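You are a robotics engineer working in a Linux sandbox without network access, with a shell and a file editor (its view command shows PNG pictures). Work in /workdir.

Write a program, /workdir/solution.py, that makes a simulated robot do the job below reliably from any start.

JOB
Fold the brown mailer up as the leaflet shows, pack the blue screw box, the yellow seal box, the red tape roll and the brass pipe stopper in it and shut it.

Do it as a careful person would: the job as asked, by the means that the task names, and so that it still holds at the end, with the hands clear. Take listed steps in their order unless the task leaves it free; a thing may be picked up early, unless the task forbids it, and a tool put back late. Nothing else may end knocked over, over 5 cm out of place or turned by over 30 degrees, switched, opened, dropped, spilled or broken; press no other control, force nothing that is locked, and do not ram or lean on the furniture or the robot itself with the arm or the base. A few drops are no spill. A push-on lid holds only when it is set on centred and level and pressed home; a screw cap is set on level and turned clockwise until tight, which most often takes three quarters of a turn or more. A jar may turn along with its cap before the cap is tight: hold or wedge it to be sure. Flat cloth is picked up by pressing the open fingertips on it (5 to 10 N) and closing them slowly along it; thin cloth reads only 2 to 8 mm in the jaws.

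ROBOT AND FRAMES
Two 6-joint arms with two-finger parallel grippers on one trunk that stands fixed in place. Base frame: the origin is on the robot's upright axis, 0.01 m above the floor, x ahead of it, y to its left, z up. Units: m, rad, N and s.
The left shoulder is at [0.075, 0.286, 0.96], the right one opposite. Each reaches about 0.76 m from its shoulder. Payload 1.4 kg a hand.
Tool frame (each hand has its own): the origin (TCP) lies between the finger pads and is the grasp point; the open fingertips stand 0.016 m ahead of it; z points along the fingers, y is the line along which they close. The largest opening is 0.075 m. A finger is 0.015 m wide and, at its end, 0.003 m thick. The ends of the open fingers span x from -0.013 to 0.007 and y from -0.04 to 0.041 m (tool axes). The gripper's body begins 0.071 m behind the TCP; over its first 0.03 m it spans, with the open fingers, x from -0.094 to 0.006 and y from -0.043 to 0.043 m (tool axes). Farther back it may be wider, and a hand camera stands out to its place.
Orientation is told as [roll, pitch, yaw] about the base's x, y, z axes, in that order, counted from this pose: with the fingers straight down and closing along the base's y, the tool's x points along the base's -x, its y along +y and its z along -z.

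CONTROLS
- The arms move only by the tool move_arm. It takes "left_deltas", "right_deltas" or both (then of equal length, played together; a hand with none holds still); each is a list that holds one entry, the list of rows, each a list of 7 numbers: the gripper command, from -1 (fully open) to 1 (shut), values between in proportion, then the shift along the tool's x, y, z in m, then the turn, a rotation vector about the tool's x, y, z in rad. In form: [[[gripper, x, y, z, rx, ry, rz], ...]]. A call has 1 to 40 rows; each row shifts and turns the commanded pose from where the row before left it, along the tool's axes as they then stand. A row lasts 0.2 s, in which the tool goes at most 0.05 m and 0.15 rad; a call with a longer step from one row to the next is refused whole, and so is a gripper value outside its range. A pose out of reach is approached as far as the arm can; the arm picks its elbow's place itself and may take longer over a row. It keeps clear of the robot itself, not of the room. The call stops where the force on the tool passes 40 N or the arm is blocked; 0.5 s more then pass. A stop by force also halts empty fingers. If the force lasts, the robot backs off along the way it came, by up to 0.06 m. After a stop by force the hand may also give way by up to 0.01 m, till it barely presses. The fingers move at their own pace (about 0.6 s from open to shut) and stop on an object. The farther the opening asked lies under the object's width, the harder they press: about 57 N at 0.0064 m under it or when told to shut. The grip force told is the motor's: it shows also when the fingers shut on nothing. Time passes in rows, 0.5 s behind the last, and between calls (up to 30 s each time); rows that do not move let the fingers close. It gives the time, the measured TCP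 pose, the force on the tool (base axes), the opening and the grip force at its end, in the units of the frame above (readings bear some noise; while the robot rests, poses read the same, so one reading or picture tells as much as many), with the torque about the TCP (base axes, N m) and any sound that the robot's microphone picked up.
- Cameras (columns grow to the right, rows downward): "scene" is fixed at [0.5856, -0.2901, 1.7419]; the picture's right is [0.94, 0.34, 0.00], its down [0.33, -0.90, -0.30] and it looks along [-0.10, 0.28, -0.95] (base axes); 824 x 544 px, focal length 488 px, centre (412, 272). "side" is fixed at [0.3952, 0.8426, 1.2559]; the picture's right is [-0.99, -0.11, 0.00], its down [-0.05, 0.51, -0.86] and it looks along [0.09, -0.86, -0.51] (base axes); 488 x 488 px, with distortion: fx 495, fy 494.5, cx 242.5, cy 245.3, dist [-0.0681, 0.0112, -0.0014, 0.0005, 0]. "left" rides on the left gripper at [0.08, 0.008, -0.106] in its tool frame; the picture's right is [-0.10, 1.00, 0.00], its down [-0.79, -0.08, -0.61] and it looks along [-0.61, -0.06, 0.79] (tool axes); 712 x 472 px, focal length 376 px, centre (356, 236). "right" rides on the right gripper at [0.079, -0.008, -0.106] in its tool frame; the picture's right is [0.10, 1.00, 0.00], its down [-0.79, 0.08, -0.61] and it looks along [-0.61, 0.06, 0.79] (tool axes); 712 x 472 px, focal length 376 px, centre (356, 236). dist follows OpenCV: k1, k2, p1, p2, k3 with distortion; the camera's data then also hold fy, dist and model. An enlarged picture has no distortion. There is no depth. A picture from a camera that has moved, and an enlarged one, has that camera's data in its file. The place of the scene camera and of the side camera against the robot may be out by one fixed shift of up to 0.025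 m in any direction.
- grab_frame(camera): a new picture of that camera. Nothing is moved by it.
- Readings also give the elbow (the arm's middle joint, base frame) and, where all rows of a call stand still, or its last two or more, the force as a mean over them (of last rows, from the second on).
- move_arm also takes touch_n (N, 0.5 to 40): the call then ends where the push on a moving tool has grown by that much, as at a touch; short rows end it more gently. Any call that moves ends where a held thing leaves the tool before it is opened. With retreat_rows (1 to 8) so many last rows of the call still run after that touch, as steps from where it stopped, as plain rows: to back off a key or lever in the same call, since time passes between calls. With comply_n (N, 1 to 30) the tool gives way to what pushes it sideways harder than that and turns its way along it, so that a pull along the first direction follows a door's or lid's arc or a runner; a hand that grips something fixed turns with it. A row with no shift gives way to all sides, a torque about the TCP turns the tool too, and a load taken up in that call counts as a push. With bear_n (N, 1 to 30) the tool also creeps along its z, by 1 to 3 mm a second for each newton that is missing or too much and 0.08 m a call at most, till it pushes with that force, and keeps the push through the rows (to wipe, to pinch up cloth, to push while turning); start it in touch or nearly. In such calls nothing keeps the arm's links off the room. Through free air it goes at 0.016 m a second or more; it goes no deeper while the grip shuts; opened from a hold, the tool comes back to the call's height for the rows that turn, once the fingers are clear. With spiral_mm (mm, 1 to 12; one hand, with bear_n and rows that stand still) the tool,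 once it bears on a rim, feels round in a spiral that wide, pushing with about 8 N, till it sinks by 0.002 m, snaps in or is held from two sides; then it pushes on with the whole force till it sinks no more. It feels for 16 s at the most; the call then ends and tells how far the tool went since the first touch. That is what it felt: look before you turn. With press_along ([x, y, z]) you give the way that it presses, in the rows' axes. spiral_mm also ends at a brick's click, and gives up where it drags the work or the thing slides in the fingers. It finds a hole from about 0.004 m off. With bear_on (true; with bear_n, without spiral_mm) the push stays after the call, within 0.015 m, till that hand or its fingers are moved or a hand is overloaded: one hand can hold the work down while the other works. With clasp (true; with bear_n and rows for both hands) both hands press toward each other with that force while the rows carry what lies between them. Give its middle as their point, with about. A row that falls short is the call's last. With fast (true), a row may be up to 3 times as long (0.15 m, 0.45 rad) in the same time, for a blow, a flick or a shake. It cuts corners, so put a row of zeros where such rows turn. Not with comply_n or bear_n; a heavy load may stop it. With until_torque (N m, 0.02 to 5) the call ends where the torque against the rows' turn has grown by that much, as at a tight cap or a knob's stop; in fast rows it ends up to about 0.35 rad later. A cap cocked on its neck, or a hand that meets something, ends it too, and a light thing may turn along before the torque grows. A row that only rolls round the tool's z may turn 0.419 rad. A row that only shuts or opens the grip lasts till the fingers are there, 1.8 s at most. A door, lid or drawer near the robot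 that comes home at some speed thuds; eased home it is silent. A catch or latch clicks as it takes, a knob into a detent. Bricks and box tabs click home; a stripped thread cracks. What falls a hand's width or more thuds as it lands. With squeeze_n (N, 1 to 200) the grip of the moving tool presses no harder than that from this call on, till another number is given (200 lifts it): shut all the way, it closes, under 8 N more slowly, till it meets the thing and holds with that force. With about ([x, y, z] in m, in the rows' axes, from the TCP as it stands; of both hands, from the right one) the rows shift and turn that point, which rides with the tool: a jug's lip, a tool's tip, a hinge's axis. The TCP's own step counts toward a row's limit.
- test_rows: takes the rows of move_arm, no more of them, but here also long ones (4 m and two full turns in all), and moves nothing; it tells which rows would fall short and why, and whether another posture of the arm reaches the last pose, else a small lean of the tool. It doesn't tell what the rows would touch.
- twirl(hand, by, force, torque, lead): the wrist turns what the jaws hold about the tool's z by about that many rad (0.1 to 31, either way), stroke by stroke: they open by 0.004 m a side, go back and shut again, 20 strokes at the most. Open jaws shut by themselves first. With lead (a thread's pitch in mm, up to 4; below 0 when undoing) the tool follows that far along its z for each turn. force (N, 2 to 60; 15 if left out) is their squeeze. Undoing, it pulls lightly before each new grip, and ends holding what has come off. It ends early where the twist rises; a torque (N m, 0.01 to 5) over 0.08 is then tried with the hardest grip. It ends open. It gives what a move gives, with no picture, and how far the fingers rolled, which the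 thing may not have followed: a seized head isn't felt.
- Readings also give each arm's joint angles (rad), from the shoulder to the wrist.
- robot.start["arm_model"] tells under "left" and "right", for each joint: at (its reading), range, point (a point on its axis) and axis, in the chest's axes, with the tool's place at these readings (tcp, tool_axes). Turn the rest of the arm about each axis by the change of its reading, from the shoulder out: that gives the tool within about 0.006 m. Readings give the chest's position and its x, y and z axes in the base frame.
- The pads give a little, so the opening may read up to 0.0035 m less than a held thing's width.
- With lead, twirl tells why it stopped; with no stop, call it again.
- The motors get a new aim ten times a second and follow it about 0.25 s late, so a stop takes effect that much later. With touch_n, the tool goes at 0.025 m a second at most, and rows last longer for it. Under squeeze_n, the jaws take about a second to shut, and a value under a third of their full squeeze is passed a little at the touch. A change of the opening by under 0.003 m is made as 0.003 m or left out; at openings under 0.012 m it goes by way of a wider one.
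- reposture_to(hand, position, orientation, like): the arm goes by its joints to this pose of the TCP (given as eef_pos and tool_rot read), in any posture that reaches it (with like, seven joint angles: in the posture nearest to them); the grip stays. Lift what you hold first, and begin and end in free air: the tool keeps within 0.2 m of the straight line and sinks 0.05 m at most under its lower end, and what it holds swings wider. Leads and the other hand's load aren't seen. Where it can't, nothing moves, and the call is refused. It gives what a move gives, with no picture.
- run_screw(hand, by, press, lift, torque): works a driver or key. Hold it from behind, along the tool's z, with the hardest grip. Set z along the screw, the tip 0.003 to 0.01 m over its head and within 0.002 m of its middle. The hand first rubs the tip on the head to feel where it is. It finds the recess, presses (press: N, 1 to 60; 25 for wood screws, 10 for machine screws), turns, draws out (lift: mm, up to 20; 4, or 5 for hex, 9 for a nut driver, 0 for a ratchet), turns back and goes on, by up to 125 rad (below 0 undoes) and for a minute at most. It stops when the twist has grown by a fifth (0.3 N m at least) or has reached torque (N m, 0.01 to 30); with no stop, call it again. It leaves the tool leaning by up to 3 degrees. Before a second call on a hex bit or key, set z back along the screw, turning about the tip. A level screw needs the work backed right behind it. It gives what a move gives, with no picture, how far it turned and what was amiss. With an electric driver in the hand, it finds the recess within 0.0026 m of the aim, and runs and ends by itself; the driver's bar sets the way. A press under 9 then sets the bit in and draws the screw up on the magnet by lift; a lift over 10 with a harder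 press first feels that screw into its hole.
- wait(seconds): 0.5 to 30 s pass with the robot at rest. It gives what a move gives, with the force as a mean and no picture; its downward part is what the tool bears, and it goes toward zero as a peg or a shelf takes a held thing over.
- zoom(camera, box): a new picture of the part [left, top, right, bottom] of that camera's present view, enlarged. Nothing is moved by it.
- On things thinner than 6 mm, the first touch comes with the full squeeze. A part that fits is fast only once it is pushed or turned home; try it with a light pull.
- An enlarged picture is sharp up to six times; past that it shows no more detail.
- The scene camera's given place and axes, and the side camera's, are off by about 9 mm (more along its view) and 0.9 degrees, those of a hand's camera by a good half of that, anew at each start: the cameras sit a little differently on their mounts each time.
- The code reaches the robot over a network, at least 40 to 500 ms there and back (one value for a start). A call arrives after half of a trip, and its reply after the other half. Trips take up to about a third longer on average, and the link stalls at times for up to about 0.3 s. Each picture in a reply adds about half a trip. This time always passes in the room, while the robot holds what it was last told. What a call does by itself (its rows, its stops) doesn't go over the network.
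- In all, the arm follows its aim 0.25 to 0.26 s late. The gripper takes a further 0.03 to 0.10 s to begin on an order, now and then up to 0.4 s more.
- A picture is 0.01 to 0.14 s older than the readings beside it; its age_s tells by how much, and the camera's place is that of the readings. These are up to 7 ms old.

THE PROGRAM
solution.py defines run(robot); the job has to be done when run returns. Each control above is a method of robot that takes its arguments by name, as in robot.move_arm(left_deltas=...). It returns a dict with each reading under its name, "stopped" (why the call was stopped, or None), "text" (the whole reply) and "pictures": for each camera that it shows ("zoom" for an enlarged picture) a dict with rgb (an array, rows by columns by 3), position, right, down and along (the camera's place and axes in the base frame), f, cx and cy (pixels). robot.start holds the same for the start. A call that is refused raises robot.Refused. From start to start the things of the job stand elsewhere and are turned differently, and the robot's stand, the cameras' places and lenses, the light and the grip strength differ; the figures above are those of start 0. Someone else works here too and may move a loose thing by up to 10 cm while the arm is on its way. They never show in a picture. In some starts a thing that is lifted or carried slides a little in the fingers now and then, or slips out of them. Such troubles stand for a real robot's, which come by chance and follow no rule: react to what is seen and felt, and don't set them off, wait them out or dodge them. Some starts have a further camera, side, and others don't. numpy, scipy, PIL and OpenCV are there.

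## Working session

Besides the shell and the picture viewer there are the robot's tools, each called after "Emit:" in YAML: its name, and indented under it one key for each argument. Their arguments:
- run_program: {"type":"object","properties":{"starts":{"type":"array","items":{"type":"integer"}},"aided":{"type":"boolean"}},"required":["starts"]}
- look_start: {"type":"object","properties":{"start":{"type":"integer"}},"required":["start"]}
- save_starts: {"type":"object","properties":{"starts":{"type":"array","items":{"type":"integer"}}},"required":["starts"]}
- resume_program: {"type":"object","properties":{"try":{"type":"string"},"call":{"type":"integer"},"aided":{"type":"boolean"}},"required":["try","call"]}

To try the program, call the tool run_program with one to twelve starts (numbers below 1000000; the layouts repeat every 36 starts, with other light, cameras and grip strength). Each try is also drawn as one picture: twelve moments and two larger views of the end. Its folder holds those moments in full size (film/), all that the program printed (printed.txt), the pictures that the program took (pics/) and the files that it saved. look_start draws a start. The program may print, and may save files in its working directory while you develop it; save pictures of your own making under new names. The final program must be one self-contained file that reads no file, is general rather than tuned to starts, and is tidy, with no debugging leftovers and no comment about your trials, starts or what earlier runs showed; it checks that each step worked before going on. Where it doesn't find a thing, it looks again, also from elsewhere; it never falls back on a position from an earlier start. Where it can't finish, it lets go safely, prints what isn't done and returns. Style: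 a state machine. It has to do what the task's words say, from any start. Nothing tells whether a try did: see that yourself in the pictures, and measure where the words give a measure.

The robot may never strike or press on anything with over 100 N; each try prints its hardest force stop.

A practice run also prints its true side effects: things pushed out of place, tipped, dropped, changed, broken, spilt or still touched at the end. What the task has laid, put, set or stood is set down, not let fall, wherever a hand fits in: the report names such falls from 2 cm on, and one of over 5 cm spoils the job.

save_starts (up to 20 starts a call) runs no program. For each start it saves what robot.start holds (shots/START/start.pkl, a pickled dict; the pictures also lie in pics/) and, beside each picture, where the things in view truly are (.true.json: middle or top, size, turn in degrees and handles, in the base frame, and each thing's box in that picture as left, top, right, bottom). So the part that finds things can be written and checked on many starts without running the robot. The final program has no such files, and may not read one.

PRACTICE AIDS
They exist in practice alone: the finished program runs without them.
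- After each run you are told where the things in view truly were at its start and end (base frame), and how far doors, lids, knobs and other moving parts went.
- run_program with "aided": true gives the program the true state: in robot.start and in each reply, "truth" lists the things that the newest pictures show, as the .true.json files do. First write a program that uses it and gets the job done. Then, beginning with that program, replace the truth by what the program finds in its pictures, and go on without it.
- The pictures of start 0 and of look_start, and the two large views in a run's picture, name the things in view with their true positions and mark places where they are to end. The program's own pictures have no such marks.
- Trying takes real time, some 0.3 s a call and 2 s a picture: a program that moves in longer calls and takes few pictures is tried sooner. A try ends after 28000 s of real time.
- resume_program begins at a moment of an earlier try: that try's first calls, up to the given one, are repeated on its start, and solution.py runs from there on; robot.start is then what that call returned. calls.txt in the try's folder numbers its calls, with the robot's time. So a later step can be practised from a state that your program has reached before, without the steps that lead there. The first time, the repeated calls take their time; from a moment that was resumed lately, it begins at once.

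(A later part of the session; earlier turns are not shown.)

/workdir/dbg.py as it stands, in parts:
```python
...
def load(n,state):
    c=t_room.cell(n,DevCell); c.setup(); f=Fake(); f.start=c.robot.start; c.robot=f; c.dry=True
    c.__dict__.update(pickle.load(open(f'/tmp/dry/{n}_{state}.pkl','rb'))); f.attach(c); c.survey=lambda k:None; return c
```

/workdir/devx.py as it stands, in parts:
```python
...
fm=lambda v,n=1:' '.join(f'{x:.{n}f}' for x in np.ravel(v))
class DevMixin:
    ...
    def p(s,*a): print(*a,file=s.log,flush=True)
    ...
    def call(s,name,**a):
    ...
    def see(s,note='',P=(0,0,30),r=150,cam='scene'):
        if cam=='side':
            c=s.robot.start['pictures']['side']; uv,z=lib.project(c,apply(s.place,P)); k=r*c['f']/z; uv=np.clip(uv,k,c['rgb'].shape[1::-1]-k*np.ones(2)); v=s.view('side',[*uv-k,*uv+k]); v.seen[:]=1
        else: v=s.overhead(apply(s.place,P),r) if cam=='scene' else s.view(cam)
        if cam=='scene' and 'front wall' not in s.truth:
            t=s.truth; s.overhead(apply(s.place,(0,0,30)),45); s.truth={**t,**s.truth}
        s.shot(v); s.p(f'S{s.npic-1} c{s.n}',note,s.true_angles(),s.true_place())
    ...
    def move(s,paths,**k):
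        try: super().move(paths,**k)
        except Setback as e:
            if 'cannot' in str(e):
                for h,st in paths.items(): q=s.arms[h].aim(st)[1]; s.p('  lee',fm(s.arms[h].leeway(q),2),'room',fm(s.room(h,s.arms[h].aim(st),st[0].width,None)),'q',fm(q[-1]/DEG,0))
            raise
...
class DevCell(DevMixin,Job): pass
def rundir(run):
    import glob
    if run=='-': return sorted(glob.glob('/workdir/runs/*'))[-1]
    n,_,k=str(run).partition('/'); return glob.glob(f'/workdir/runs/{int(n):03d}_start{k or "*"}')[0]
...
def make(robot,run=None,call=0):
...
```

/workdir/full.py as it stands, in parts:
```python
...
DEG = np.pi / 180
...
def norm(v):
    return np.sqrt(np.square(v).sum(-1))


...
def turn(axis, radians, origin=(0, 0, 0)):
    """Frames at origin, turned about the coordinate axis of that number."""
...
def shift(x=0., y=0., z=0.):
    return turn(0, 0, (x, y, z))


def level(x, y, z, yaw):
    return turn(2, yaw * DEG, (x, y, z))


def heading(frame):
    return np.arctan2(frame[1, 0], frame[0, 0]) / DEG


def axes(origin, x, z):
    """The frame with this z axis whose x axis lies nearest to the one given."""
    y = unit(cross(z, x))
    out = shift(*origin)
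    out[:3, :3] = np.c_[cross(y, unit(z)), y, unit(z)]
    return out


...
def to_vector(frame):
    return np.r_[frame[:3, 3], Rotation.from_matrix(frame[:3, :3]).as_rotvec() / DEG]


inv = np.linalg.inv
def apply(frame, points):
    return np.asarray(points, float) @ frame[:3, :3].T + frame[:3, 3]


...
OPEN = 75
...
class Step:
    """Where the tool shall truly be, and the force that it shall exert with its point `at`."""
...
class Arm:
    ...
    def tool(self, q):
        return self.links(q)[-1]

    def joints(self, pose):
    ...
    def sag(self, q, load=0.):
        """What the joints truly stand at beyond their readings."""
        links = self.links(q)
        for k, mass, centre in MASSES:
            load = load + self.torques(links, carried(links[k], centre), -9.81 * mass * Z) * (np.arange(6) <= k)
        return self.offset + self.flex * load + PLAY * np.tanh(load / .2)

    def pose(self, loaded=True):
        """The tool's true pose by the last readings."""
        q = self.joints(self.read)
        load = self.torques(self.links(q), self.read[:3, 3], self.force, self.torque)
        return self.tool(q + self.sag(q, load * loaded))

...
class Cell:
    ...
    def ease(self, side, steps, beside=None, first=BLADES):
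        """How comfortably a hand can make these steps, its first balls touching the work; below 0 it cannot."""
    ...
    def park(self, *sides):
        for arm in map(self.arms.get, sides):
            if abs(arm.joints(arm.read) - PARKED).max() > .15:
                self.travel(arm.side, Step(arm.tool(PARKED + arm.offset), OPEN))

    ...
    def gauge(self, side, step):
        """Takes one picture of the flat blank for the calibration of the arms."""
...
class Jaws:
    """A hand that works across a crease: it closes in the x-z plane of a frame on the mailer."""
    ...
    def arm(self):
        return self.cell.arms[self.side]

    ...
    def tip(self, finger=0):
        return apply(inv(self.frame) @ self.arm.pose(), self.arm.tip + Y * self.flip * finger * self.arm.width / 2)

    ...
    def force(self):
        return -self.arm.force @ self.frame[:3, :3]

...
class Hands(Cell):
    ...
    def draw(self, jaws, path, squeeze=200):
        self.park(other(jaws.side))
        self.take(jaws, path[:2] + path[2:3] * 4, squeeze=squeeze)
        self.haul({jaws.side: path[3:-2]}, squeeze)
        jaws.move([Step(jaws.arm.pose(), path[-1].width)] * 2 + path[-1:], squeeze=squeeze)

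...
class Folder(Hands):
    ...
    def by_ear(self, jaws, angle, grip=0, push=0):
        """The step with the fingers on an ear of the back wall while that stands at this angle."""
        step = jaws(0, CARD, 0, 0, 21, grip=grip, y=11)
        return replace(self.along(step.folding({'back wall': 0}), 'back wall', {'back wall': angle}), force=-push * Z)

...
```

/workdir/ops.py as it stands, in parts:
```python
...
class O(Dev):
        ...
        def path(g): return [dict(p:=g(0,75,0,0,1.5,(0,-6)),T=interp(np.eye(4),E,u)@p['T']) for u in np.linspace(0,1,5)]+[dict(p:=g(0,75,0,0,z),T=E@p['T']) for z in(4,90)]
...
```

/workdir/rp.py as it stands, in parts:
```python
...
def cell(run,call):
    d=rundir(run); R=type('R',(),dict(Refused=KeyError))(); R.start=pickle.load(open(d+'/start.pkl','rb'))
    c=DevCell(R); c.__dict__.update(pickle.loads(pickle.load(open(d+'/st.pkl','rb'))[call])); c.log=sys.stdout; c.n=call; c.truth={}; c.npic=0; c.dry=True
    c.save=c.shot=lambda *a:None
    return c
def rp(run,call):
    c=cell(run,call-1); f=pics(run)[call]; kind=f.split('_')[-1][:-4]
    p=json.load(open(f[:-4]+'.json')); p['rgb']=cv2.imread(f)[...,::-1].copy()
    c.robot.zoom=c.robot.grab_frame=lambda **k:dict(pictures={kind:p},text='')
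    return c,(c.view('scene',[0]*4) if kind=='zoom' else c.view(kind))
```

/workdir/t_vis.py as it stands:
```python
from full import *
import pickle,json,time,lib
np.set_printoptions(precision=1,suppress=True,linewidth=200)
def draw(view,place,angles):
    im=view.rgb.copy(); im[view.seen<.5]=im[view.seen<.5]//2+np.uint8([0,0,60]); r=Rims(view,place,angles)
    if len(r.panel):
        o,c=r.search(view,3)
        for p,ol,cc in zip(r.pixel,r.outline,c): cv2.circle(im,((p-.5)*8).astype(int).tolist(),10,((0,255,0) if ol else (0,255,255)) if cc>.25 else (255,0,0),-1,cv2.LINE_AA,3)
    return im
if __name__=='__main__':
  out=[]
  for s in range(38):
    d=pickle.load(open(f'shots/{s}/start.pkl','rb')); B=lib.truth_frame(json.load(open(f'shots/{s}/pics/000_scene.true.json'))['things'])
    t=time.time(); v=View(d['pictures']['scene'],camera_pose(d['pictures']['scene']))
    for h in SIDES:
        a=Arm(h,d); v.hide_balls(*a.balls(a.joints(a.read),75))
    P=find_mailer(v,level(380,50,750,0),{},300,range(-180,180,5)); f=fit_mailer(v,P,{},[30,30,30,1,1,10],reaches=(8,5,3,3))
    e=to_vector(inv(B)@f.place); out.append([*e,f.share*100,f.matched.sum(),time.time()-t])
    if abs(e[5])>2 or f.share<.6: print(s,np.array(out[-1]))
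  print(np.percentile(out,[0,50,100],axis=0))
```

```bash
cd /workdir && sed -n 70,140p devx.py; cat > solution.py <<'E'
import sys; sys.path.insert(0,'/workdir')
from devx import *
def run(robot):
    c=make(robot,'111/35',340)
    j=Jaws(c,'left',shift(-90,80),-1,-43)
    r=c.call('wait',seconds=.5); print(r['text'])
    for a in (36,44,52,60,68,76,82,89,89,89):
        j.move([c.by_ear(j,a,0,8)])
        c.see(f"{a} tip {fm(j.tip()+[-90,80,0])} F {fm(j.force())} w {j.arm.width:.2f}",(-60,60,30),90)
    r=c.call('wait',seconds=.5); print(r['left_grasp_force'])
E
```

```text
    import glob
    if run=='-': return sorted(glob.glob('/workdir/runs/*'))[-1]
    n,_,k=str(run).partition('/'); return glob.glob(f'/workdir/runs/{int(n):03d}_start{k or "*"}')[0]
class Shim:
    def __init__(s,robot,start): s._r=robot; s.start=start
    def __getattr__(s,k): return getattr(s._r,k)
def make(robot,run=None,call=0):
    if run is None:
        c=DevCell(robot); c.setup(); pickle.dump({k:v for k,v in robot.start.items()},open('start.pkl','wb')); return c
    import glob,shutil
    d=rundir(run); shutil.copy(d+'/start.pkl','start.pkl')
    c=DevCell(Shim(robot,pickle.load(open('start.pkl','rb')))); st={k:v for k,v in pickle.load(open(d+'/st.pkl','rb')).items() if k<=call}
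    c.__dict__.update(pickle.loads(st[call])); c.setup(call,st)
    if hasattr(type(robot),'dry'): robot.attach(c); c.dry=True
    return c

_move=Jaws.move
def _told(j,steps,**k):
    import inspect
    f=inspect.stack()[1]
    try: _move(j,steps,**k)
    finally:
        if getattr(j.cell,'verbose',1) and (not j.cell.dry or 'v' in sys.argv): j.cell.tell(j,f.function)
Jaws.move=_told

def why(c,side,steps,beside=None):
    a=c.arms[side]; q,o=a.aim(steps); b=np.r_[q-a.offset,o]; wd=max(s.width for s in steps); out=[]
    for qq,s in zip(q,steps):
        ce,r=a.balls(qq,s.width); fr=c.place@panel_frames({**c.angles,**s.angles})
        d=box_distance((ce-fr[:,None,:3,3])@fr[:,:3,:3],*BOUNDS)-r; d=np.r_[d,[ce[:,2]-c.place[2,3]-r]]; d[:,:BLADES]=99
        i,k=np.unravel_index(d.argmin(),d.shape); out.append((d.min(),f'{d.min():.0f}:{short((NAMES+["T"])[i])}/{k}'))
    L=np.c_[b-a.low,a.high-b,b[:,2]-.5]; i,k=np.unravel_index(L.argmin(),L.shape)
    return f'lee {L.min():.2f}(J{k%6+1}{"-+s"[k//6]}@{i%len(steps)}{"o"*(i//len(steps))}) trunk {c.room(side,(q,o),wd,None):.0f} oth {c.room(side,(q,o),wd,beside):.0f} clut {(c.clutter(a.balls(q,wd)[0])-r).min():.0f} card {min(out)[1]}@{np.argmin([o[0] for o in out])} q {fm(q[[0,-1],1:]/DEG,0)}'

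def _do(c,f,*a): c.p('==',c.n,f.__name__,*[x for x in a if isinstance(x,str)]); return f(*a)
DevMixin.do=_do
np.set_printoptions(precision=1,suppress=True)
DevMixin.why=why
full.fm=fm
_opt=Hands.options
def _options(s,frames,steps,*a,**k):
    o=_opt(s,frames,steps,*a,**k)
    if 'o' in sys.argv:
        for j in o[:8]: s.p('   opt',j.side,j.flip,j.pitch,fm(j.local[:3,3],0),why(s,j.side,steps(j),k.get('beside')))
    return o
DevCell.options=_options

class Halt(Exception): pass
def _failed(c):
    import traceback
    c.p('   at',*[x.name for x in traceback.extract_tb(sys.exc_info()[2])][1:]); c.fails=getattr(c,'fails',0)+1
    c.see('failed',(0,0,30),200)
    if c.fails>=getattr(c,'maxfails',99): raise Halt
DevMixin.failed=_failed
def go(c,state,maxfails=1,last=None):
    c.fails=0; c.maxfails=maxfails
    if last: setattr(DevCell,last,lambda c:None)
    try: c.work(getattr(c,state))
    except Halt: pass
```

Emit:
resume_program:
  try: "111_start35"
  call: 340
  aided: true

```text
start 35: the program ran to its end; ended at 1067 s after 22 calls; force stops 0; side effects: order box left back ear is still touched; order box left front ear is still touched; picture: runs/112_start35/film.png
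truly, at the start (base frame, m): brown mailer middle [0.268, 0.253, 0.748], turned -62.0 degrees; blue screw box middle [0.664, 0.053, 0.758], turned 69.0 degrees; brown mailer inside top [0.271, 0.255, 0.749], turned -62.0 degrees; yellow seal box middle [0.586, 0.021, 0.758], turned 69.0 degrees; red tape roll middle [0.696, -0.033, 0.758], turned 65.0 degrees; brass pipe stopper middle [0.734, 0.031, 0.76], turned 65.0 degrees; brown mailer right outer wall middle [0.327, 0.142, 0.748], turned to -0.0 degrees (shut 90.0, open 0.0); brown mailer right front ear middle [0.245, 0.11, 0.748], turned to -0.0 degrees (shut 90.0, open 0.0); brown mailer right wall top middle [0.344, 0.11, 0.748], turned to 0.0 degrees (shut 90.0, open 0.0); brown mailer front wall middle [0.189, 0.211, 0.748], turned to 0.0 degrees (shut 90.0, open 0.0); brown mailer right back ear middle [0.399, 0.193, 0.748], turned to 0.0 degrees (shut 90.0, open 0.0); brown mailer right inner wall middle [0.361, 0.079, 0.748], turned to 0.0 degrees (shut 90.0, open 0.0); brown mailer back wall middle [0.346, 0.295, 0.748], turned to -0.0 degrees (shut 90.0, open 0.0); brown mailer right lid wing middle [0.473, 0.243, 0.748], turned to 0.0 degrees (shut 90.0, open 0.0); brown mailer left outer wall middle [0.208, 0.364, 0.748], turned to -0.0 degrees (shut 90.0, open 0.0); brown mailer left front ear middle [0.136, 0.313, 0.748], turned to -0.0 degrees (shut 90.0, open 0.0)
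truly, at the end (base frame, m): brown mailer middle [0.434, 0.056, 0.75], turned -82.0 degrees; blue screw box middle [0.693, 0.037, 0.758], turned 63.0 degrees; brown mailer inside top [0.438, 0.057, 0.751], turned -82.0 degrees; yellow seal box middle [0.613, 0.014, 0.758], turned 62.0 degrees; red tape roll middle [0.715, -0.052, 0.758], turned 58.0 degrees; brass pipe stopper middle [0.76, 0.007, 0.76], turned 59.0 degrees; brown mailer left back ear middle [0.455, 0.152, 0.784], turned to 86.4 degrees (shut 90.0, open 0.0); brown mailer left front ear middle [0.387, 0.139, 0.781], turned to 94.4 degrees (shut 90.0, open 0.0); brown mailer left outer wall middle [0.416, 0.181, 0.75], turned to 0.3 degrees (shut 90.0, open 0.0); brown mailer left lid wing middle [0.485, 0.171, 0.871], turned to 0.3 degrees (shut 90.0, open 0.0); brown mailer back wall middle [0.492, 0.065, 0.784], turned to 83.7 degrees (shut 90.0, open 0.0); brown mailer left inner wall middle [0.406, 0.249, 0.762], turned to 22.3 degrees (shut 90.0, open 0.0); brown mailer front wall middle [0.375, 0.048, 0.78], turned to 86.0 degrees (shut 90.0, open 0.0); brown mailer lid middle [0.499, 0.066, 0.871], turned to -0.4 degrees (shut 90.0, open 0.0); brown mailer right back ear middle [0.48, -0.029, 0.784], turned to 87.4 degrees (shut 90.0, open 0.0); brown mailer right front ear middle [0.412, -0.036, 0.781], turned to 93.9 degrees (shut 90.0, open 0.0)
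truly, parts that move: brown mailer right outer wall turns from 90 (shut) to 0 (open) degrees: -0 at the start, -0 to 0.5 on the way, 0 at the end; brown mailer right front ear turns from 90 (shut) to 0 (open) degrees: -0 at the start, -8.3 to 158.6 on the way, 93.9 at the end; brown mailer right wall top turns from 90 (shut) to 0 (open) degrees: 0 at the start, 0 to 0.3 on the way, 0.2 at the end; brown mailer front wall turns from 90 (shut) to 0 (open) degrees: 0 at the start, 0 to 88.9 on the way, 86 at the end; brown mailer right back ear turns from 90 (shut) to 0 (open) degrees: 0 at the start, 0 to 101.3 on the way, 87.4 at the end; brown mailer right inner wall turns from 90 (shut) to 0 (open) degrees: 0 at the start, 0 to 23.1 on the way, 22.9 at the end; brown mailer back wall turns from 90 (shut) to 0 (open) degrees: -0 at the start, -0.1 to 83.7 on the way, 83.7 at the end; brown mailer right lid wing turns from 90 (shut) to 0 (open) degrees: 0 at the start, 0 to 0.8 on the way, 0.8 at the end
t: 1051.0
left_eef_pos: [0.4959, 0.1414, 0.8054]
left_tool_rot: [-0.028, 0.024, 0.045]
left_ft_force: [1.5, -0.1, 1.0]
left_mean force: [1.72, -0.33, 1.64]
left_wrist_torque: [0.01, -0.02, -0.01]
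left_width: 0.002
left_grasp_force: 56.2
left_joint angles: [0.304, 1.121, 0.0, 0.813, 1.223, 1.536, 0.349]
left_elbow: [0.3059, 0.2232, 1.075]
right_eef_pos: [0.1616, -0.408, 0.9849]
right_tool_rot: [0.188, -0.03, -2.527]
right_ft_force: [0.9, 0.1, 0.8]
right_mean force: [0.44, -0.01, 0.62]
right_wrist_torque: [0.02, 0.03, 0.02]
right_width: 0.075
right_grasp_force: 0.1
right_joint angles: [-1.114, -0.667, 0.0, 2.258, 1.358, 1.569, 1.41]
right_elbow: [-0.0031, -0.172, 1.168]
chest position: [0.0, 0.0001, 0.9601]
chest axes: [[1.0, 0.0, 0.0], [0.0, 1.0, 0.0], [0.0, 0.0, 1.0]]
56.4
```

```bash
cd /workdir && cat runs/112_start35/log.txt; grep -h grasp runs/*/printed.txt | head
```

```text
S0 c343 36 tip -87.7 73.2 39.5 F -1.5 -2.7 -11.7 w 2.00 bw37 fw86 lfe94 liw22 rbe87 @16 19 -4 y-2 t0
S1 c345 44 tip -84.9 57.2 40.1 F -2.3 -0.6 -6.8 w 2.00 bw43 fw86 lfe94 liw22 rbe87 @18 22 -4 y-0 t0
S2 c347 52 tip -85.4 46.8 39.5 F -1.7 -0.0 -6.2 w 2.00 bw50 fw86 lbe88 lfe94 liw22 rbe87 @16 24 -4 y-0 t0
S3 c349 60 tip -86.5 40.5 37.5 F -2.0 -0.7 -3.2 w 2.00 bw58 fw86 lbe88 lfe94 liw22 rbe87 @15 25 -4 y-0 t0
S4 c351 68 tip -89.4 34.9 34.8 F -0.6 -1.3 -3.7 w 2.00 bw66 fw86 lbe88 lfe94 liw22 rbe87 @12 24 -4 y1 t0
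S5 c353 76 tip -89.4 26.3 31.4 F -1.3 -0.2 -4.3 w 2.00 bw74 fw86 lbe87 lfe94 liw22 rbe87 @11 23 -4 y2 t0
S6 c355 82 tip -90.8 22.3 29.3 F -1.1 -2.5 -2.4 w 2.00 bw79 fw86 lbe86 lfe94 liw22 rbe87 @10 22 -4 y2 t0
S7 c357 89 tip -89.5 17.9 28.5 F -1.0 0.3 -14.1 w 2.00 bw84 fw86 lbe86 lfe94 liw22 rbe87 @10 21 -3 y2 t2
S8 c359 89 tip -89.0 17.2 28.5 F -1.1 1.0 -13.0 w 2.00 bw84 fw86 lbe86 lfe94 liw22 rbe87 @11 21 -2 y2 t2
S9 c361 89 tip -90.0 17.6 28.6 F -0.5 -0.3 -11.9 w 2.00 bw84 fw86 lbe86 lfe94 liw22 rbe87 @11 21 -2 y2 t2
['stopped', 'text', 't', 'left_eef_pos', 'left_tool_rot', 'left_ft_force', 'left_wrist_torque', 'left_width', 'left_grasp_force', 'left_joint angles', 'left_elbow', 'right_eef_pos', 'right_tool_rot', 'right_ft_force', 'right_wrist_torque', 'right_width', 'right_grasp_force', 'right_joint angles', 'right_elbow', 'chest position', 'chest axes', 'truth', 'pictures', 'arm_model']
{'stopped': None, 'text': "t: 2.4\nleft_eef_pos: [0.2707, 0.0848, 0.9834]\nleft_tool_rot: [0.003, -0.004, 0.0]\nleft_ft_force: [1.1, -0.4, 0.6]\nleft_wrist_torque: [0.01, -0.02, 0.03]\nleft_width: 0.075\nleft_grasp_force: 0.1\nleft_joint angles: [0.703, 0.234, 0.0, 1.548, 1.358, 1.576, 0.703]\nleft_elbow: [0.1219, 0.2467, 1.2169]\nright_eef_pos: [0.2245, -0.4963, 1.015]\nright_tool_rot: [-0.012, 0.002, -0.007]\nright_ft_force: [-0.1, -0.5, -0.4]\nright_wrist_torque: [-0.03, 0.02, -0.03]\nright_width: 0.075\nright_grasp_force: 0.0\nright_joint angles: [-0.749, 0.056, 0.0, 1.628, 1.45, 1.581, -0.742]\nright_elbow: [0.0861, -0.3239, 1.2241]\nleft joints allow a turn about the tool's z of: [2.967, -1.396]\nchest position: [-0.0001, 0.0, 0.96]\nchest axes: [[1.0, 0.0, 0.0], [0.0, 1.0, 0.0], [0.0, 0.0, 1.0]]", 't': 2.4, 'left_eef_pos': [0.2707, 0.0848, 0.9834], 'left_tool_rot': [0.003, -0.004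, 0.0], 'left_ft_force': [1.1, -0.4, 0.6], 'left_wrist_torque': [0.01, -0.02, 0.03], 'left_width': 0.075, 'left_grasp_force': 0.1, 'left_joint angles': [0.703, 0.234, 0.0, 1.548, 1.358, 1.576, 0.703], 'left_elbow': [0.1219, 0.2467, 1.2169], 'right_eef_pos': [0.2245, -0.4963, 1.015], 'right_tool_rot': [-0.012, 0.002, -0.007], 'right_ft_force': [-0.1, -0.5, -0.4], 'right_wrist_torque': [-0.03, 0.02, -0.03], 'right_width': 0.075, 'right_grasp_force': 0.0, 'right_joint angles': [-0.749, 0.056, 0.0, 1.628, 1.45, 1.581, -0.742], 'right_elbow': [0.0861, -0.3239, 1.2241], "left joints allow a turn about the tool's z of": [2.967, -1.396], 'chest position': [-0.0001, 0.0, 0.96], 'chest axes': [[1.0, 0.0, 0.0], [0.0, 1.0, 0.0], [0.0, 0.0, 1.0]], 'truth': [{'name': 'brown mailer', 'centre': [0.301, 0.061, 0.743], 'size': [0.186, 0.113, 0.003], 'yaw': -64.0, 'tilt': 0, 'foot_top_z': [0.741, 0.744]}, {'name': 'blue screw box', 'centre': [0.519, -0.175, 0.753], 'size': [0.056, 0.032, 0.016], 'yaw': 111.0, 'tilt': 0, 'foot_top_z': [0.745, 0.761]}, {'name': 'brown mailer inside', 'top': [0.304, 0.062, 0.744], 'size': [0.142, 0.086], 'yaw': -64.0}, {'name': 'yellow seal box', 'centre': [0.482, -0.25, 0.753], 'size': [0.052, 0.036, 0.016], 'yaw': 111.0, 'tilt': 0, 'foot_top_z': [0.745, 0.761]}, {'name': 'red tape roll', 'centre': [0.6, -0.217, 0.753], 'size': [0.046, 0.048, 0.016], 'yaw': 107.0, 'tilt': 0, 'foot_top_z': [0.745, 0.761]}, {'name': 'brass pipe stopper', 'centre': [0.586, -0.144, 0.755], 'size': [0.029, 0.025, 0.02], 'yaw': 107.0, 'tilt': 0, 'foot_top_z': [0.745, 0.765]}, {'name': 'brown mailer front wall', 'centre': [0.222, 0.021, 0.743], 'moves': 'turns', 'axis': [-0.45, 0.89, 0.0], 'pivot': [0.25, 0.035, 0.743], 'now': 0.0, 'shut_open': [90.0, 0.0]}, {'name': 'brown mailer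 left outer wall', 'centre': [0.245, 0.173, 0.743], 'moves': 'turns', 'axis': [0.89, 0.45, 0.0], 'pivot': [0.259, 0.144, 0.743], 'now': -0.0, 'shut_open': [90.0, 0.0]}, {'name': 'brown mailer left front ear', 'centre': [0.171, 0.124, 0.743], 'handles': [[0.166, 0.144, 0.743]], 'moves': 'turns', 'axis': [0.89, 0.45, 0.0], 'pivot': [0.18, 0.101, 0.743], 'now': -0.0, 'shut_open': [90.0, 0.0]}, {'name': 'brown mailer back wall', 'centre': [0.381, 0.1, 0.743], 'moves': 'turns', 'axis': [0.45, -0.89, 0.0], 'pivot': [0.351, 0.086, 0.743], 'now': -0.0, 'shut_open': [90.0, 0.0]}, {'name': 'brown mailer left wall top', 'centre': [0.229, 0.205, 0.743], 'moves': 'turns', 'axis': [0.89, 0.45, 0.0], 'pivot': [0.23, 0.202, 0.743], 'now': 0.0, 'shut_open': [90.0, 0.0]}, {'name': 'brown mailer left back ear', 'centre': [0.328, 0.203, 0.743], 'handles': [[0.316, 0.218, 0.743]], 'moves': 'turns', 'axis': [0.89, 0.45, 0.0], 'pivot': [0.341, 0.181, 0.743], 'now': 0.0, 'shut_open': [90.0, 0.0]}, {'name': 'brown mailer right outer wall', 'centre': [0.357, -0.052, 0.743], 'moves': 'turns', 'axis': [-0.89, -0.45, 0.0], 'pivot': [0.343, -0.023, 0.743], 'now': -0.0, 'shut_open': [90.0, 0.0]}, {'name': 'brown mailer left inner wall', 'centre': [0.213, 0.237, 0.743], 'handles': [[0.202, 0.259, 0.743]], 'moves': 'turns', 'axis': [0.89, 0.45, 0.0], 'pivot': [0.227, 0.208, 0.743], 'now': 0.0, 'shut_open': [90.0, 0.0]}, {'name': 'brown mailer right front ear', 'centre': [0.274, -0.081, 0.743], 'handles': [[0.286, -0.097, 0.743]], 'moves': 'turns', 'axis': [-0.89, -0.45, 0.0], 'pivot': [0.261, -0.06, 0.743], 'now': -0.0, 'shut_open': [90.0, 0.0]}, {'name': 'brown mailer right back ear', 'centre': [0.431, -0.003, 0.743], 'handles': [[0.436, -0.022, 0.743]], 'moves': 'turns', 'axis': [-0.89, -0.45, 0.0], 'pivot':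 [0.421, 0.02, 0.743], 'now': 0.0, 'shut_open': [90.0, 0.0]}]} []
{'stopped': None, 'text': 't: 3.6\nleft_eef_pos: [0.2706, 0.0849, 0.9834]\nleft_tool_rot: [0.005, -0.002, 0.0]\nleft_ft_force: [0.0, -0.6, 0.4]\nleft_mean force: [0.42, -0.72, 0.11]\nleft_wrist_torque: [0.01, 0.0, 0.01]\nleft_width: 0.075\nleft_grasp_force: 0.1\nleft_joint angles: [0.703, 0.236, 0.0, 1.548, 1.36, 1.576, 0.703]\nleft_elbow: [0.1219, 0.2467, 1.2169]\nright_eef_pos: [0.2245, -0.4963, 1.015]\nright_tool_rot: [-0.012, 0.002, -0.007]\nright_ft_force: [-0.5, 0.8, -0.2]\nright_mean force: [-0.07, -0.15, 0.08]\nright_wrist_torque: [0.03, 0.02, 0.0]\nright_width: 0.075\nright_grasp_force: 0.0\nright_joint angles: [-0.749, 0.056, 0.0, 1.628, 1.45, 1.581, -0.742]\nright_elbow: [0.0861, -0.3239, 1.2241]\nchest position: [-0.0001, 0.0, 0.96]\nchest axes: [[1.0, 0.0, 0.0], [0.0, 1.0, 0.0], [0.0, 0.0, 1.0]]', 't': 3.6, 'left_eef_pos': [0.2706, 0.0849, 0.9834], 'left_tool_rot': [0.005, -0.002, 0.0], 'left_ft_force': [0.0, -0.6, 0.4], 'left_mean force': [0.42, -0.72, 0.11], 'left_wrist_torque': [0.01, 0.0, 0.01], 'left_width': 0.075, 'left_grasp_force': 0.1, 'left_joint angles': [0.703, 0.236, 0.0, 1.548, 1.36, 1.576, 0.703], 'left_elbow': [0.1219, 0.2467, 1.2169], 'right_eef_pos': [0.2245, -0.4963, 1.015], 'right_tool_rot': [-0.012, 0.002, -0.007], 'right_ft_force': [-0.5, 0.8, -0.2], 'right_mean force': [-0.07, -0.15, 0.08], 'right_wrist_torque': [0.03, 0.02, 0.0], 'right_width': 0.075, 'right_grasp_force': 0.0, 'right_joint angles': [-0.749, 0.056, 0.0, 1.628, 1.45, 1.581, -0.742], 'right_elbow': [0.0861, -0.3239, 1.2241], 'chest position': [-0.0001, 0.0, 0.96], 'chest axes': [[1.0, 0.0, 0.0], [0.0, 1.0, 0.0], [0.0, 0.0, 1.0]]} [] 16
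left_grasp_force: 0.0
right_grasp_force: 0.0
left_grasp_force: 56.2
right_grasp_force: 0.1
```

```bash
cd /workdir && cat rp.py | head -30; cat > /tmp/tp.py <<'E'
import sys; sys.path.insert(0,'/workdir')
from devx import *
d=rundir(sys.argv[1]); st=pickle.load(open(d+'/st.pkl','rb')); out=[]
for a in sys.argv[2:]:
    n,k=map(int,a.split(':')); p=pickle.load(open(f'{d}/r{n}.pkl','rb')); im=cv2.imread(f'{d}/r{n}.png'); s=pickle.loads(st[k]); arm=s['arms']['left']
    im=(np.clip((im/255)**.6*280,0,255)).astype(np.uint8)
    def pr(P):
        x=apply(inv(p['pose']),P); return tuple(np.round(p['centre']+p['focal']*x[:2]/x[2]).astype(int).tolist())
    for pt,col in (([0,-3,17],(0,0,255)),([7,-3,-66],(0,255,255))): cv2.circle(im,pr(apply(arm.pose(),pt)),4,col,-1)
    t=p['truth']['brown mailer']
    out.append(im[30:400,180:560])
cv2.imwrite('/workdir/pics/m.png',np.hstack(out))
E
python3 /tmp/tp.py 112/35 0:343 1:345 2:347 4:351
```

```text
"""c,v=rp(run,call): the cell just before a picture call of a run, and that view; c.tr = truth"""
import sys; sys.path.insert(0,'/workdir')
from devx import *
import glob
from model import sheet
def pics(run):
    d=rundir(run); calls=[int(l.split()[0]) for l in open(d+'/calls.txt') if l.split()[-1] in('zoom','grab_frame')]
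    fs=sorted(glob.glob(d+'/pics/*.png'),key=lambda f:int(os.path.basename(f).split('_')[0]))
    return dict(zip(calls[::-1],fs[::-1]))
def cell(run,call):
    d=rundir(run); R=type('R',(),dict(Refused=KeyError))(); R.start=pickle.load(open(d+'/start.pkl','rb'))
    c=DevCell(R); c.__dict__.update(pickle.loads(pickle.load(open(d+'/st.pkl','rb'))[call])); c.log=sys.stdout; c.n=call; c.truth={}; c.npic=0; c.dry=True
    c.save=c.shot=lambda *a:None
    return c
def rp(run,call):
    c=cell(run,call-1); f=pics(run)[call]; kind=f.split('_')[-1][:-4]
    p=json.load(open(f[:-4]+'.json')); p['rgb']=cv2.imread(f)[...,::-1].copy()
    c.robot.zoom=c.robot.grab_frame=lambda **k:dict(pictures={kind:p},text='')
    return c,(c.view('scene',[0]*4) if kind=='zoom' else c.view(kind))
```

View /workdir/pics/m.png

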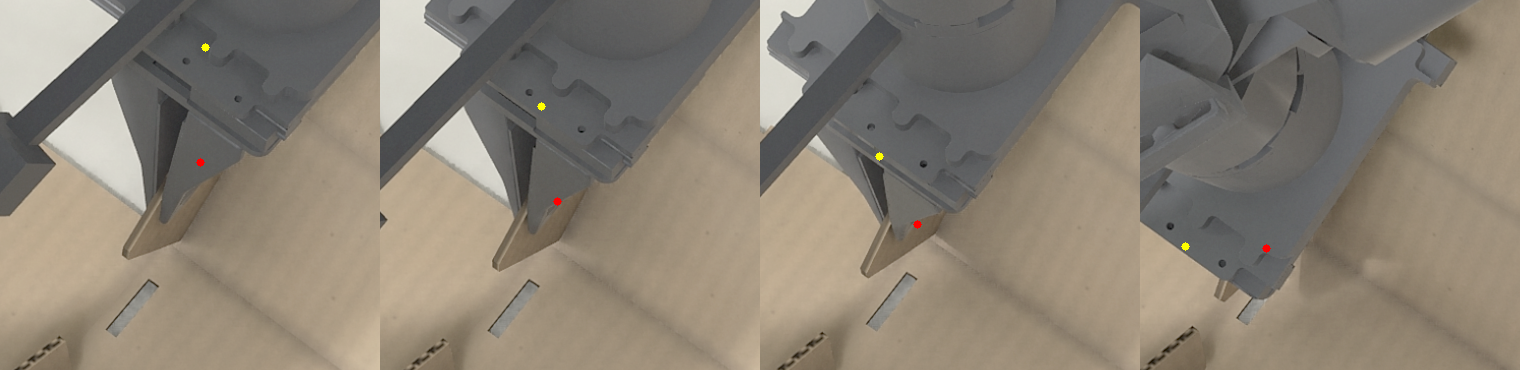

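```bash
cd /workdir; cat > solution.py <<'E'
import sys; sys.path.insert(0,'/workdir')
from devx import *
def run(robot):
    c=make(robot,'107/35',102); c.verbose=0
    c.calibrate=None; del c.calibrate
    DevCell.calibrate=lambda s:None
    a=c.arms['left']; c.park('right'); n0=len(c.shots)
    away=(c.place[:3,3]-a.shoulder)*[1,1,0]; print(norm(away))
    for x,z,pitches in ((-20,70,(-40,-20,0,15)),(80,70,(30,15,5,-5,-20,-35)),(160,70,(-20,-5,5,15,30)),(160,140,(15,0,-15)),(60,140,(-15,0,15))):
        for p in pitches:
            s=Step(level(*c.place[:3,3],heading(axes(X,away,Z)))@turn(1,p*DEG,(x,0,z))@turn(1,np.pi),OPEN)
            if c.ease('left',[s])>.03: c.gauge('left',s)
    for i,s in enumerate(c.shots):
        if s[0]=='left':
            M=a.tool(s[1]+a.sag(s[1])); T=c.place@s[2]@inv(a.mount); F=level(0,0,0,heading(axes(X,away,Z)))[:3,:3]
            print(i>=n0,'q',fm(s[1]/DEG,0),'| p',fm(90-(s[1][1:4].sum()/DEG-90),0),'| err',fm((T[:3,3]-M[:3,3])@F),'| rot',fm(M[:3,:3]@to_vector(inv(M)@T)[3:]@F))
    pickle.dump(c.shots,open('shots.pkl','wb'))
E
```

```text
(no output)
```

Emit:
resume_program:
  try: "107_start35"
  call: 102

```text
start 35: the program ran to its end; ended at 337 s after 30 calls; force stops 0; side effects: none; picture: runs/113_start35/film.png
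truly, at the start (base frame, m): brown mailer middle [0.268, 0.253, 0.748], turned -62.0 degrees; blue screw box middle [0.664, 0.053, 0.758], turned 69.0 degrees; brown mailer inside top [0.271, 0.255, 0.749], turned -62.0 degrees; yellow seal box middle [0.586, 0.021, 0.758], turned 69.0 degrees; red tape roll middle [0.696, -0.033, 0.758], turned 65.0 degrees; brass pipe stopper middle [0.734, 0.031, 0.76], turned 65.0 degrees; brown mailer right outer wall middle [0.327, 0.142, 0.748], turned to -0.0 degrees (shut 90.0, open 0.0); brown mailer right front ear middle [0.245, 0.11, 0.748], turned to -0.0 degrees (shut 90.0, open 0.0); brown mailer right wall top middle [0.344, 0.11, 0.748], turned to 0.0 degrees (shut 90.0, open 0.0); brown mailer front wall middle [0.189, 0.211, 0.748], turned to 0.0 degrees (shut 90.0, open 0.0); brown mailer right back ear middle [0.399, 0.193, 0.748], turned to 0.0 degrees (shut 90.0, open 0.0); brown mailer right inner wall middle [0.361, 0.079, 0.748], turned to 0.0 degrees (shut 90.0, open 0.0); brown mailer back wall middle [0.346, 0.295, 0.748], turned to -0.0 degrees (shut 90.0, open 0.0); brown mailer right lid wing middle [0.473, 0.243, 0.748], turned to 0.0 degrees (shut 90.0, open 0.0); brown mailer left outer wall middle [0.208, 0.364, 0.748], turned to -0.0 degrees (shut 90.0, open 0.0); brown mailer left front ear middle [0.136, 0.313, 0.748], turned to -0.0 degrees (shut 90.0, open 0.0)
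truly, at the end (base frame, m): brown mailer middle [0.327, 0.14, 0.748], turned -51.0 degrees; blue screw box middle [0.664, 0.053, 0.758], turned 69.0 degrees; brown mailer inside top [0.33, 0.142, 0.749], turned -51.0 degrees; yellow seal box middle [0.586, 0.021, 0.758], turned 69.0 degrees; red tape roll middle [0.696, -0.033, 0.758], turned 65.0 degrees; brass pipe stopper middle [0.734, 0.031, 0.76], turned 65.0 degrees; brown mailer right outer wall middle [0.406, 0.041, 0.748], turned to 0.0 degrees (shut 90.0, open 0.0); brown mailer back wall middle [0.396, 0.196, 0.748], turned to -0.0 degrees (shut 90.0, open 0.0); brown mailer right back ear middle [0.467, 0.105, 0.748], turned to 0.0 degrees (shut 90.0, open 0.0); brown mailer right wall top middle [0.429, 0.014, 0.748], turned to -0.1 degrees (shut 90.0, open 0.0); brown mailer front wall middle [0.258, 0.084, 0.748], turned to 0.0 degrees (shut 90.0, open 0.0); brown mailer right front ear middle [0.331, -0.005, 0.748], turned to 0.0 degrees (shut 90.0, open 0.0); brown mailer right inner wall middle [0.451, -0.014, 0.748], turned to 0.1 degrees (shut 90.0, open 0.0); brown mailer lid middle [0.464, 0.25, 0.748], turned to 0.0 degrees (shut 90.0, open 0.0); brown mailer right lid wing middle [0.531, 0.168, 0.748], turned to 0.0 degrees (shut 90.0, open 0.0); brown mailer left outer wall middle [0.248, 0.238, 0.748], turned to 0.0 degrees (shut 90.0, open 0.0)
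truly, parts that move: brown mailer right outer wall turns from 90 (shut) to 0 (open) degrees: -0 at the start, -0 to -0 on the way, 0 at the end; brown mailer right front ear turns from 90 (shut) to 0 (open) degrees: -0 at the start, -0 to -0 on the way, 0 at the end; brown mailer right wall top turns from 90 (shut) to 0 (open) degrees: 0 at the start, -0.1 to 0 on the way, -0.1 at the end; brown mailer front wall turns from 90 (shut) to 0 (open) degrees: 0 at the start, 0 to 0 on the way, 0 at the end; brown mailer right back ear turns from 90 (shut) to 0 (open) degrees: 0 at the start, 0 to 0 on the way, 0 at the end; brown mailer right inner wall turns from 90 (shut) to 0 (open) degrees: 0 at the start, 0 to 0.1 on the way, 0.1 at the end; brown mailer back wall turns from 90 (shut) to 0 (open) degrees: -0 at the start, -0 to -0 on the way, -0 at the end; brown mailer right lid wing turns from 90 (shut) to 0 (open) degrees: 0 at the start, 0 to 0 on the way, 0 at the end
289.8791910753075
False q 34 7 119 38 91 -1 | p 16 | err 0.3 -1.1 0.1 | rot 0.1 0.1 0.0
False q 27 17 122 24 90 52 | p 16 | err -0.0 -0.1 0.5 | rot 0.1 -0.2 -0.1
False q 41 19 123 22 92 -54 | p 16 | err -0.7 0.8 -0.5 | rot 0.1 0.1 0.1
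False q 34 5 144 -10 91 -1 | p 41 | err 0.1 -0.9 -0.7 | rot -0.0 -0.0 -0.3
False q 44 25 115 31 127 10 | p 9 | err -0.6 0.4 -0.1 | rot 0.3 0.1 0.2
False q 17 25 118 33 54 -23 | p 4 | err 0.3 0.4 0.4 | rot -0.1 -0.2 -0.1
False q 21 13 131 30 91 -14 | p 6 | err 0.5 0.4 0.4 | rot 0.0 -0.1 0.2
True q 34 19 120 35 91 -1 | p 6 | err -0.5 0.1 0.1 | rot 0.0 -0.0 -0.2
True q 34 33 104 53 91 -2 | p -9 | err -0.5 1.6 0.4 | rot 0.0 0.1 0.3
True q 34 53 67 69 91 -2 | p -9 | err -4.6 -2.5 1.2 | rot 0.3 -0.1 0.1
True q 34 43 82 54 91 -1 | p 1 | err -1.4 -0.7 -0.2 | rot 0.3 -0.0 0.2
True q 34 34 96 39 91 -1 | p 11 | err -1.3 -1.4 -0.3 | rot 0.3 0.1 0.0
True q 34 22 115 17 91 -1 | p 26 | err -1.1 -0.8 0.3 | rot 0.2 -0.1 0.0
True q 34 14 133 -8 91 -1 | p 41 | err -0.4 -1.3 -0.6 | rot 0.0 -0.0 -0.3
True q 34 37 92 25 91 -2 | p 27 | err -1.2 0.8 -0.1 | rot 0.3 0.1 0.1
True q 34 51 66 51 91 -2 | p 12 | err -4.7 -2.7 0.9 | rot 0.1 0.1 -0.1
True q 34 65 40 73 91 -2 | p 1 | err -13.3 -16.2 2.4 | rot -0.0 -0.1 -0.7
True q 34 57 40 77 91 -2 | p 6 | err -13.1 -16.4 1.1 | rot 0.1 0.2 -0.7
True q 34 37 75 47 91 -1 | p 21 | err -2.1 -2.0 -0.8 | rot 0.3 0.2 -0.1
True q 34 15 107 37 91 -2 | p 21 | err -0.8 -2.3 -0.7 | rot 0.2 0.1 -0.0
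True q 34 28 88 57 90 -2 | p 6 | err -0.8 -1.6 -0.1 | rot 0.4 -0.1 0.2
True q 34 44 68 77 91 -2 | p -9 | err -2.8 -0.9 0.3 | rot 0.3 0.1 0.3
```

```bash
cd /workdir && cat > /tmp/raw.py <<'E'
import sys; sys.path.insert(0,'/workdir')
from rp import *
c=cell('107/35',102); shots=pickle.load(open('runs/113_start35/shots.pkl','rb'))
P=level(327,140,748,heading(c.place)); print(heading(c.place))
for s in shots:
    a=c.arms[s[0]]; R=a.tool(s[1]); T=P@s[2]@inv(a.mount); F=turn(2,-a.sign*s[1][0])[:3,:3]
    print(s[0][0],'q',fm(s[1]/DEG,0),'| p',fm(180-s[1][1:4].sum()/DEG,0),'| pos',fm(R[:3,3],0),'| d',fm((T[:3,3]-R[:3,3])@F),'| rot',fm(R[:3,:3]@to_vector(inv(R)@T)[3:]@F))
E
python3 /tmp/raw.py; ls runs/113_start35/pics | tr '\n' ' '
```

```text
-49.82166538159517
l q 34 7 119 38 91 -1 | p 16 | pos 316 130 884 | d -7.0 13.8 -7.0 | rot -1.0 6.3 3.0
l q 27 17 122 24 90 52 | p 16 | pos 350 112 827 | d -4.5 13.9 -7.7 | rot -0.9 6.1 2.9
l q 41 19 123 22 92 -54 | p 16 | pos 347 106 819 | d -11.3 19.5 -9.9 | rot -1.1 6.4 3.1
l q 34 5 144 -10 91 -1 | p 41 | pos 347 108 836 | d -5.8 15.4 -18.9 | rot -1.5 6.4 2.1
l q 44 25 115 31 127 10 | p 9 | pos 360 142 835 | d -9.4 19.0 -6.0 | rot -1.0 5.5 3.1
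l q 17 25 118 33 54 -23 | p 4 | pos 325 132 820 | d 0.1 10.1 -0.1 | rot -0.6 6.8 2.8
l q 21 13 131 30 91 -14 | p 6 | pos 301 220 812 | d -5.4 8.6 -1.8 | rot -0.9 6.0 3.4
r q 61 34 81 54 90 0 | p 11 | pos 261 67 888 | d -4.9 -12.1 -3.0 | rot -0.7 2.7 2.5
r q 61 43 80 44 90 -58 | p 13 | pos 318 96 828 | d -4.2 -9.7 -5.5 | rot -0.8 2.9 2.4
r q 55 44 82 41 88 56 | p 13 | pos 296 104 816 | d -4.8 -10.6 -5.5 | rot -0.9 2.8 2.3
r q 60 29 110 3 90 1 | p 38 | pos 294 103 830 | d -3.4 -12.0 -8.0 | rot -1.2 2.9 2.0
r q 48 48 78 49 53 -13 | p 5 | pos 278 76 825 | d 0.4 -10.3 -2.9 | rot -0.9 1.9 2.5
r q 66 45 81 46 125 9 | p 8 | pos 317 55 832 | d -3.4 -13.2 -1.8 | rot -0.4 3.5 2.1
r q 59 35 93 48 90 0 | p 3 | pos 250 16 827 | d -3.3 -15.5 -5.1 | rot -0.5 1.9 3.1
r q 51 37 94 46 89 -7 | p 3 | pos 297 -14 813 | d 1.2 -13.0 -0.4 | rot -0.6 2.6 2.4
l q 34 19 120 35 91 -1 | p 6 | pos 306 137 821 | d -7.4 14.6 -2.2 | rot -0.9 6.1 2.9
l q 34 33 104 53 91 -2 | p -9 | pos 303 138 815 | d -3.9 16.1 3.9 | rot -0.5 5.8 3.5
l q 34 53 67 69 91 -2 | p -9 | pos 386 83 817 | d -7.6 15.2 3.6 | rot -0.3 5.8 3.4
l q 34 43 82 54 91 -1 | p 1 | pos 387 82 819 | d -7.4 17.0 -1.2 | rot -0.5 6.2 3.4
l q 34 34 96 39 91 -1 | p 11 | pos 389 81 824 | d -8.8 16.4 -5.5 | rot -0.7 6.4 3.1
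l q 34 22 115 17 91 -1 | p 26 | pos 390 80 830 | d -8.9 17.1 -11.7 | rot -1.0 6.4 2.8
l q 34 14 133 -8 91 -1 | p 41 | pos 388 81 837 | d -6.4 16.6 -19.1 | rot -1.4 6.5 2.1
l q 34 37 92 25 91 -2 | p 27 | pos 456 35 833 | d -8.9 21.2 -13.4 | rot -1.0 6.6 2.9
l q 34 51 66 51 91 -2 | p 12 | pos 456 34 826 | d -11.9 17.7 -5.8 | rot -0.9 6.5 3.0
l q 34 65 40 73 91 -2 | p 1 | pos 453 36 822 | d -18.3 3.8 0.2 | rot -0.8 6.2 2.5
l q 34 57 40 77 91 -2 | p 6 | pos 454 35 892 | d -18.2 3.7 -3.2 | rot -0.8 6.6 2.4
l q 34 37 75 47 91 -1 | p 21 | pos 454 35 899 | d -9.2 18.3 -11.8 | rot -0.9 6.8 2.7
l q 34 15 107 37 91 -2 | p 21 | pos 372 92 898 | d -8.1 14.8 -10.8 | rot -1.0 6.5 2.9
l q 34 28 88 57 90 -2 | p 6 | pos 372 93 892 | d -7.2 15.4 -3.4 | rot -0.5 6.1 3.3
l q 34 44 68 77 91 -2 | p -9 | pos 370 95 886 | d -5.4 16.2 2.7 | rot -0.2 6.0 3.6
132_zoom.json 132_zoom.png 135_left.json 135_left.png 137_left.json 137_left.png 139_left.json 139_left.png 141_left.json 141_left.png 143_left.json 143_left.png 145_left.json 145_left.png 147_left.json 147_left.png 150_left.json 150_left.png 152_left.json 152_left.png 154_left.json 154_left.png 156_left.json 156_left.png 158_left.json 158_left.png 160_left.json 160_left.png 162_left.json 162_left.png 165_left.json 165_left.png 
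```

```bash
cd /workdir && cat > /tmp/raw2.py <<'E'
import sys; sys.path.insert(0,'/workdir')
from rp import *
shots=pickle.load(open('runs/113_start35/shots.pkl','rb'))[15:]; ims=[]
for i in (8,9,10,11):
    c,v=rp('113/35',104+2*i); a=c.arms['left']
    print(fm(a.joints(a.read)/DEG,0), fm(a.joints(a.order)/DEG,0), a.force, a.torque)
    ims.append(draw(v,v.pose@inv(shots[i][2]),{})[...,::-1])
cv2.imwrite('pics/m.png',np.vstack([np.hstack(ims[:2]),np.hstack(ims[2:])]))
print(c.robot.start['arm_model']['left']); print(c.robot.start['text'][:900])
E
python3 /tmp/raw2.py; sed -n '120,127p' runs/113_start35/calls.txt
```

```text
34 51 66 51 91 -2 34 52 65 52 91 -1 [-0.9  1.1 -0.8] [-0.  0.  0.]
34 65 40 73 91 -2 34 67 38 74 91 -1 [-2.5  1.5  0.3] [0. 0. 0.]
34 57 40 77 91 -2 34 58 38 78 91 -1 [-1.1  0.6 -0.8] [ 0. -0.  0.]
34 37 75 47 91 -1 34 37 74 48 91 -1 [ 1.  -0.8  0.9] [0. 0. 0.]
{'at': [0.43616, 0.09477, 0.0, 1.63869, 1.40202, 1.56608, 0.43494], 'range': [[-2.58309, 3.01942], [-1.53589, 2.05949], [0.0, 0.0], [0.03491, 3.05433], [-1.53589, 1.53589], [0.03491, 3.10669], [-2.05949, 2.05949]], 'point': [[0.06, 0.3, -0.0409], [0.0781, 0.2915, 0.0], [0.0781, 0.2915, 0.0], [0.1007, 0.281, 0.2628], [0.3287, 0.1748, 0.2824], [0.3649, 0.1579, 0.2086], [0.3292, 0.1743, 0.1731]], 'axis': [[0.0, 0.0, -1.0], [0.4224, 0.9064, 0.0], [0.0, 0.0, 0.0], [0.4224, 0.9064, 0.0], [0.4224, 0.9064, 0.0], [0.9064, -0.4224, 0.0063], [-0.0037, 0.007, 1.0]], 'slides': [False, False, False, False, False, False, False], 'tcp': [0.2857, 0.1735, 0.0419], 'tool_axes': [[-1.0, 0.0012, -0.0037], [0.0012, 1.0, -0.007], [0.0037, -0.007, -1.0]]}
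t: 0.0
left_eef_pos: [0.2858, 0.1735, 1.002]
left_tool_rot: [-0.007, -0.004, -0.002]
left_ft_force: [0.1, -1.2, -0.1]
left_wrist_torque: [0.01, 0.02, 0.01]
left_width: 0.075
left_grasp_force: 0.1
left_joint angles: [0.436, 0.094, 0.0, 1.639, 1.401, 1.566, 0.435]
left_elbow: [0.1008, 0.281, 1.223]
right_eef_pos: [0.2912, -0.4101, 0.9779]
right_tool_rot: [-0.005, 0.005, -0.002]
right_ft_force: [0.1, -0.2, -0.1]
right_wrist_torque: [0.03, 0.01, 0.03]
right_width: 0.075
right_grasp_force: 0.1
right_joint angles: [-0.377, 0.094, 0.0, 1.735, 1.314, 1.578, -0.375]
right_elbow: [0.1019, -0.3171, 1.2229]
chest position: [0.0, 0.0001, 0.9601]
chest axes: [[1.0, 0.0, 0.0], [0.0, 1.0, 0.0], [0.0, 0.0, 1.0]]
120 320.7 s grab_frame
121 323.2 s move_arm
122 323.4 s grab_frame
123 325.1 s move_arm
124 325.3 s grab_frame
125 328.3 s move_arm
126 328.5 s grab_frame
127 331.4 s move_arm
```

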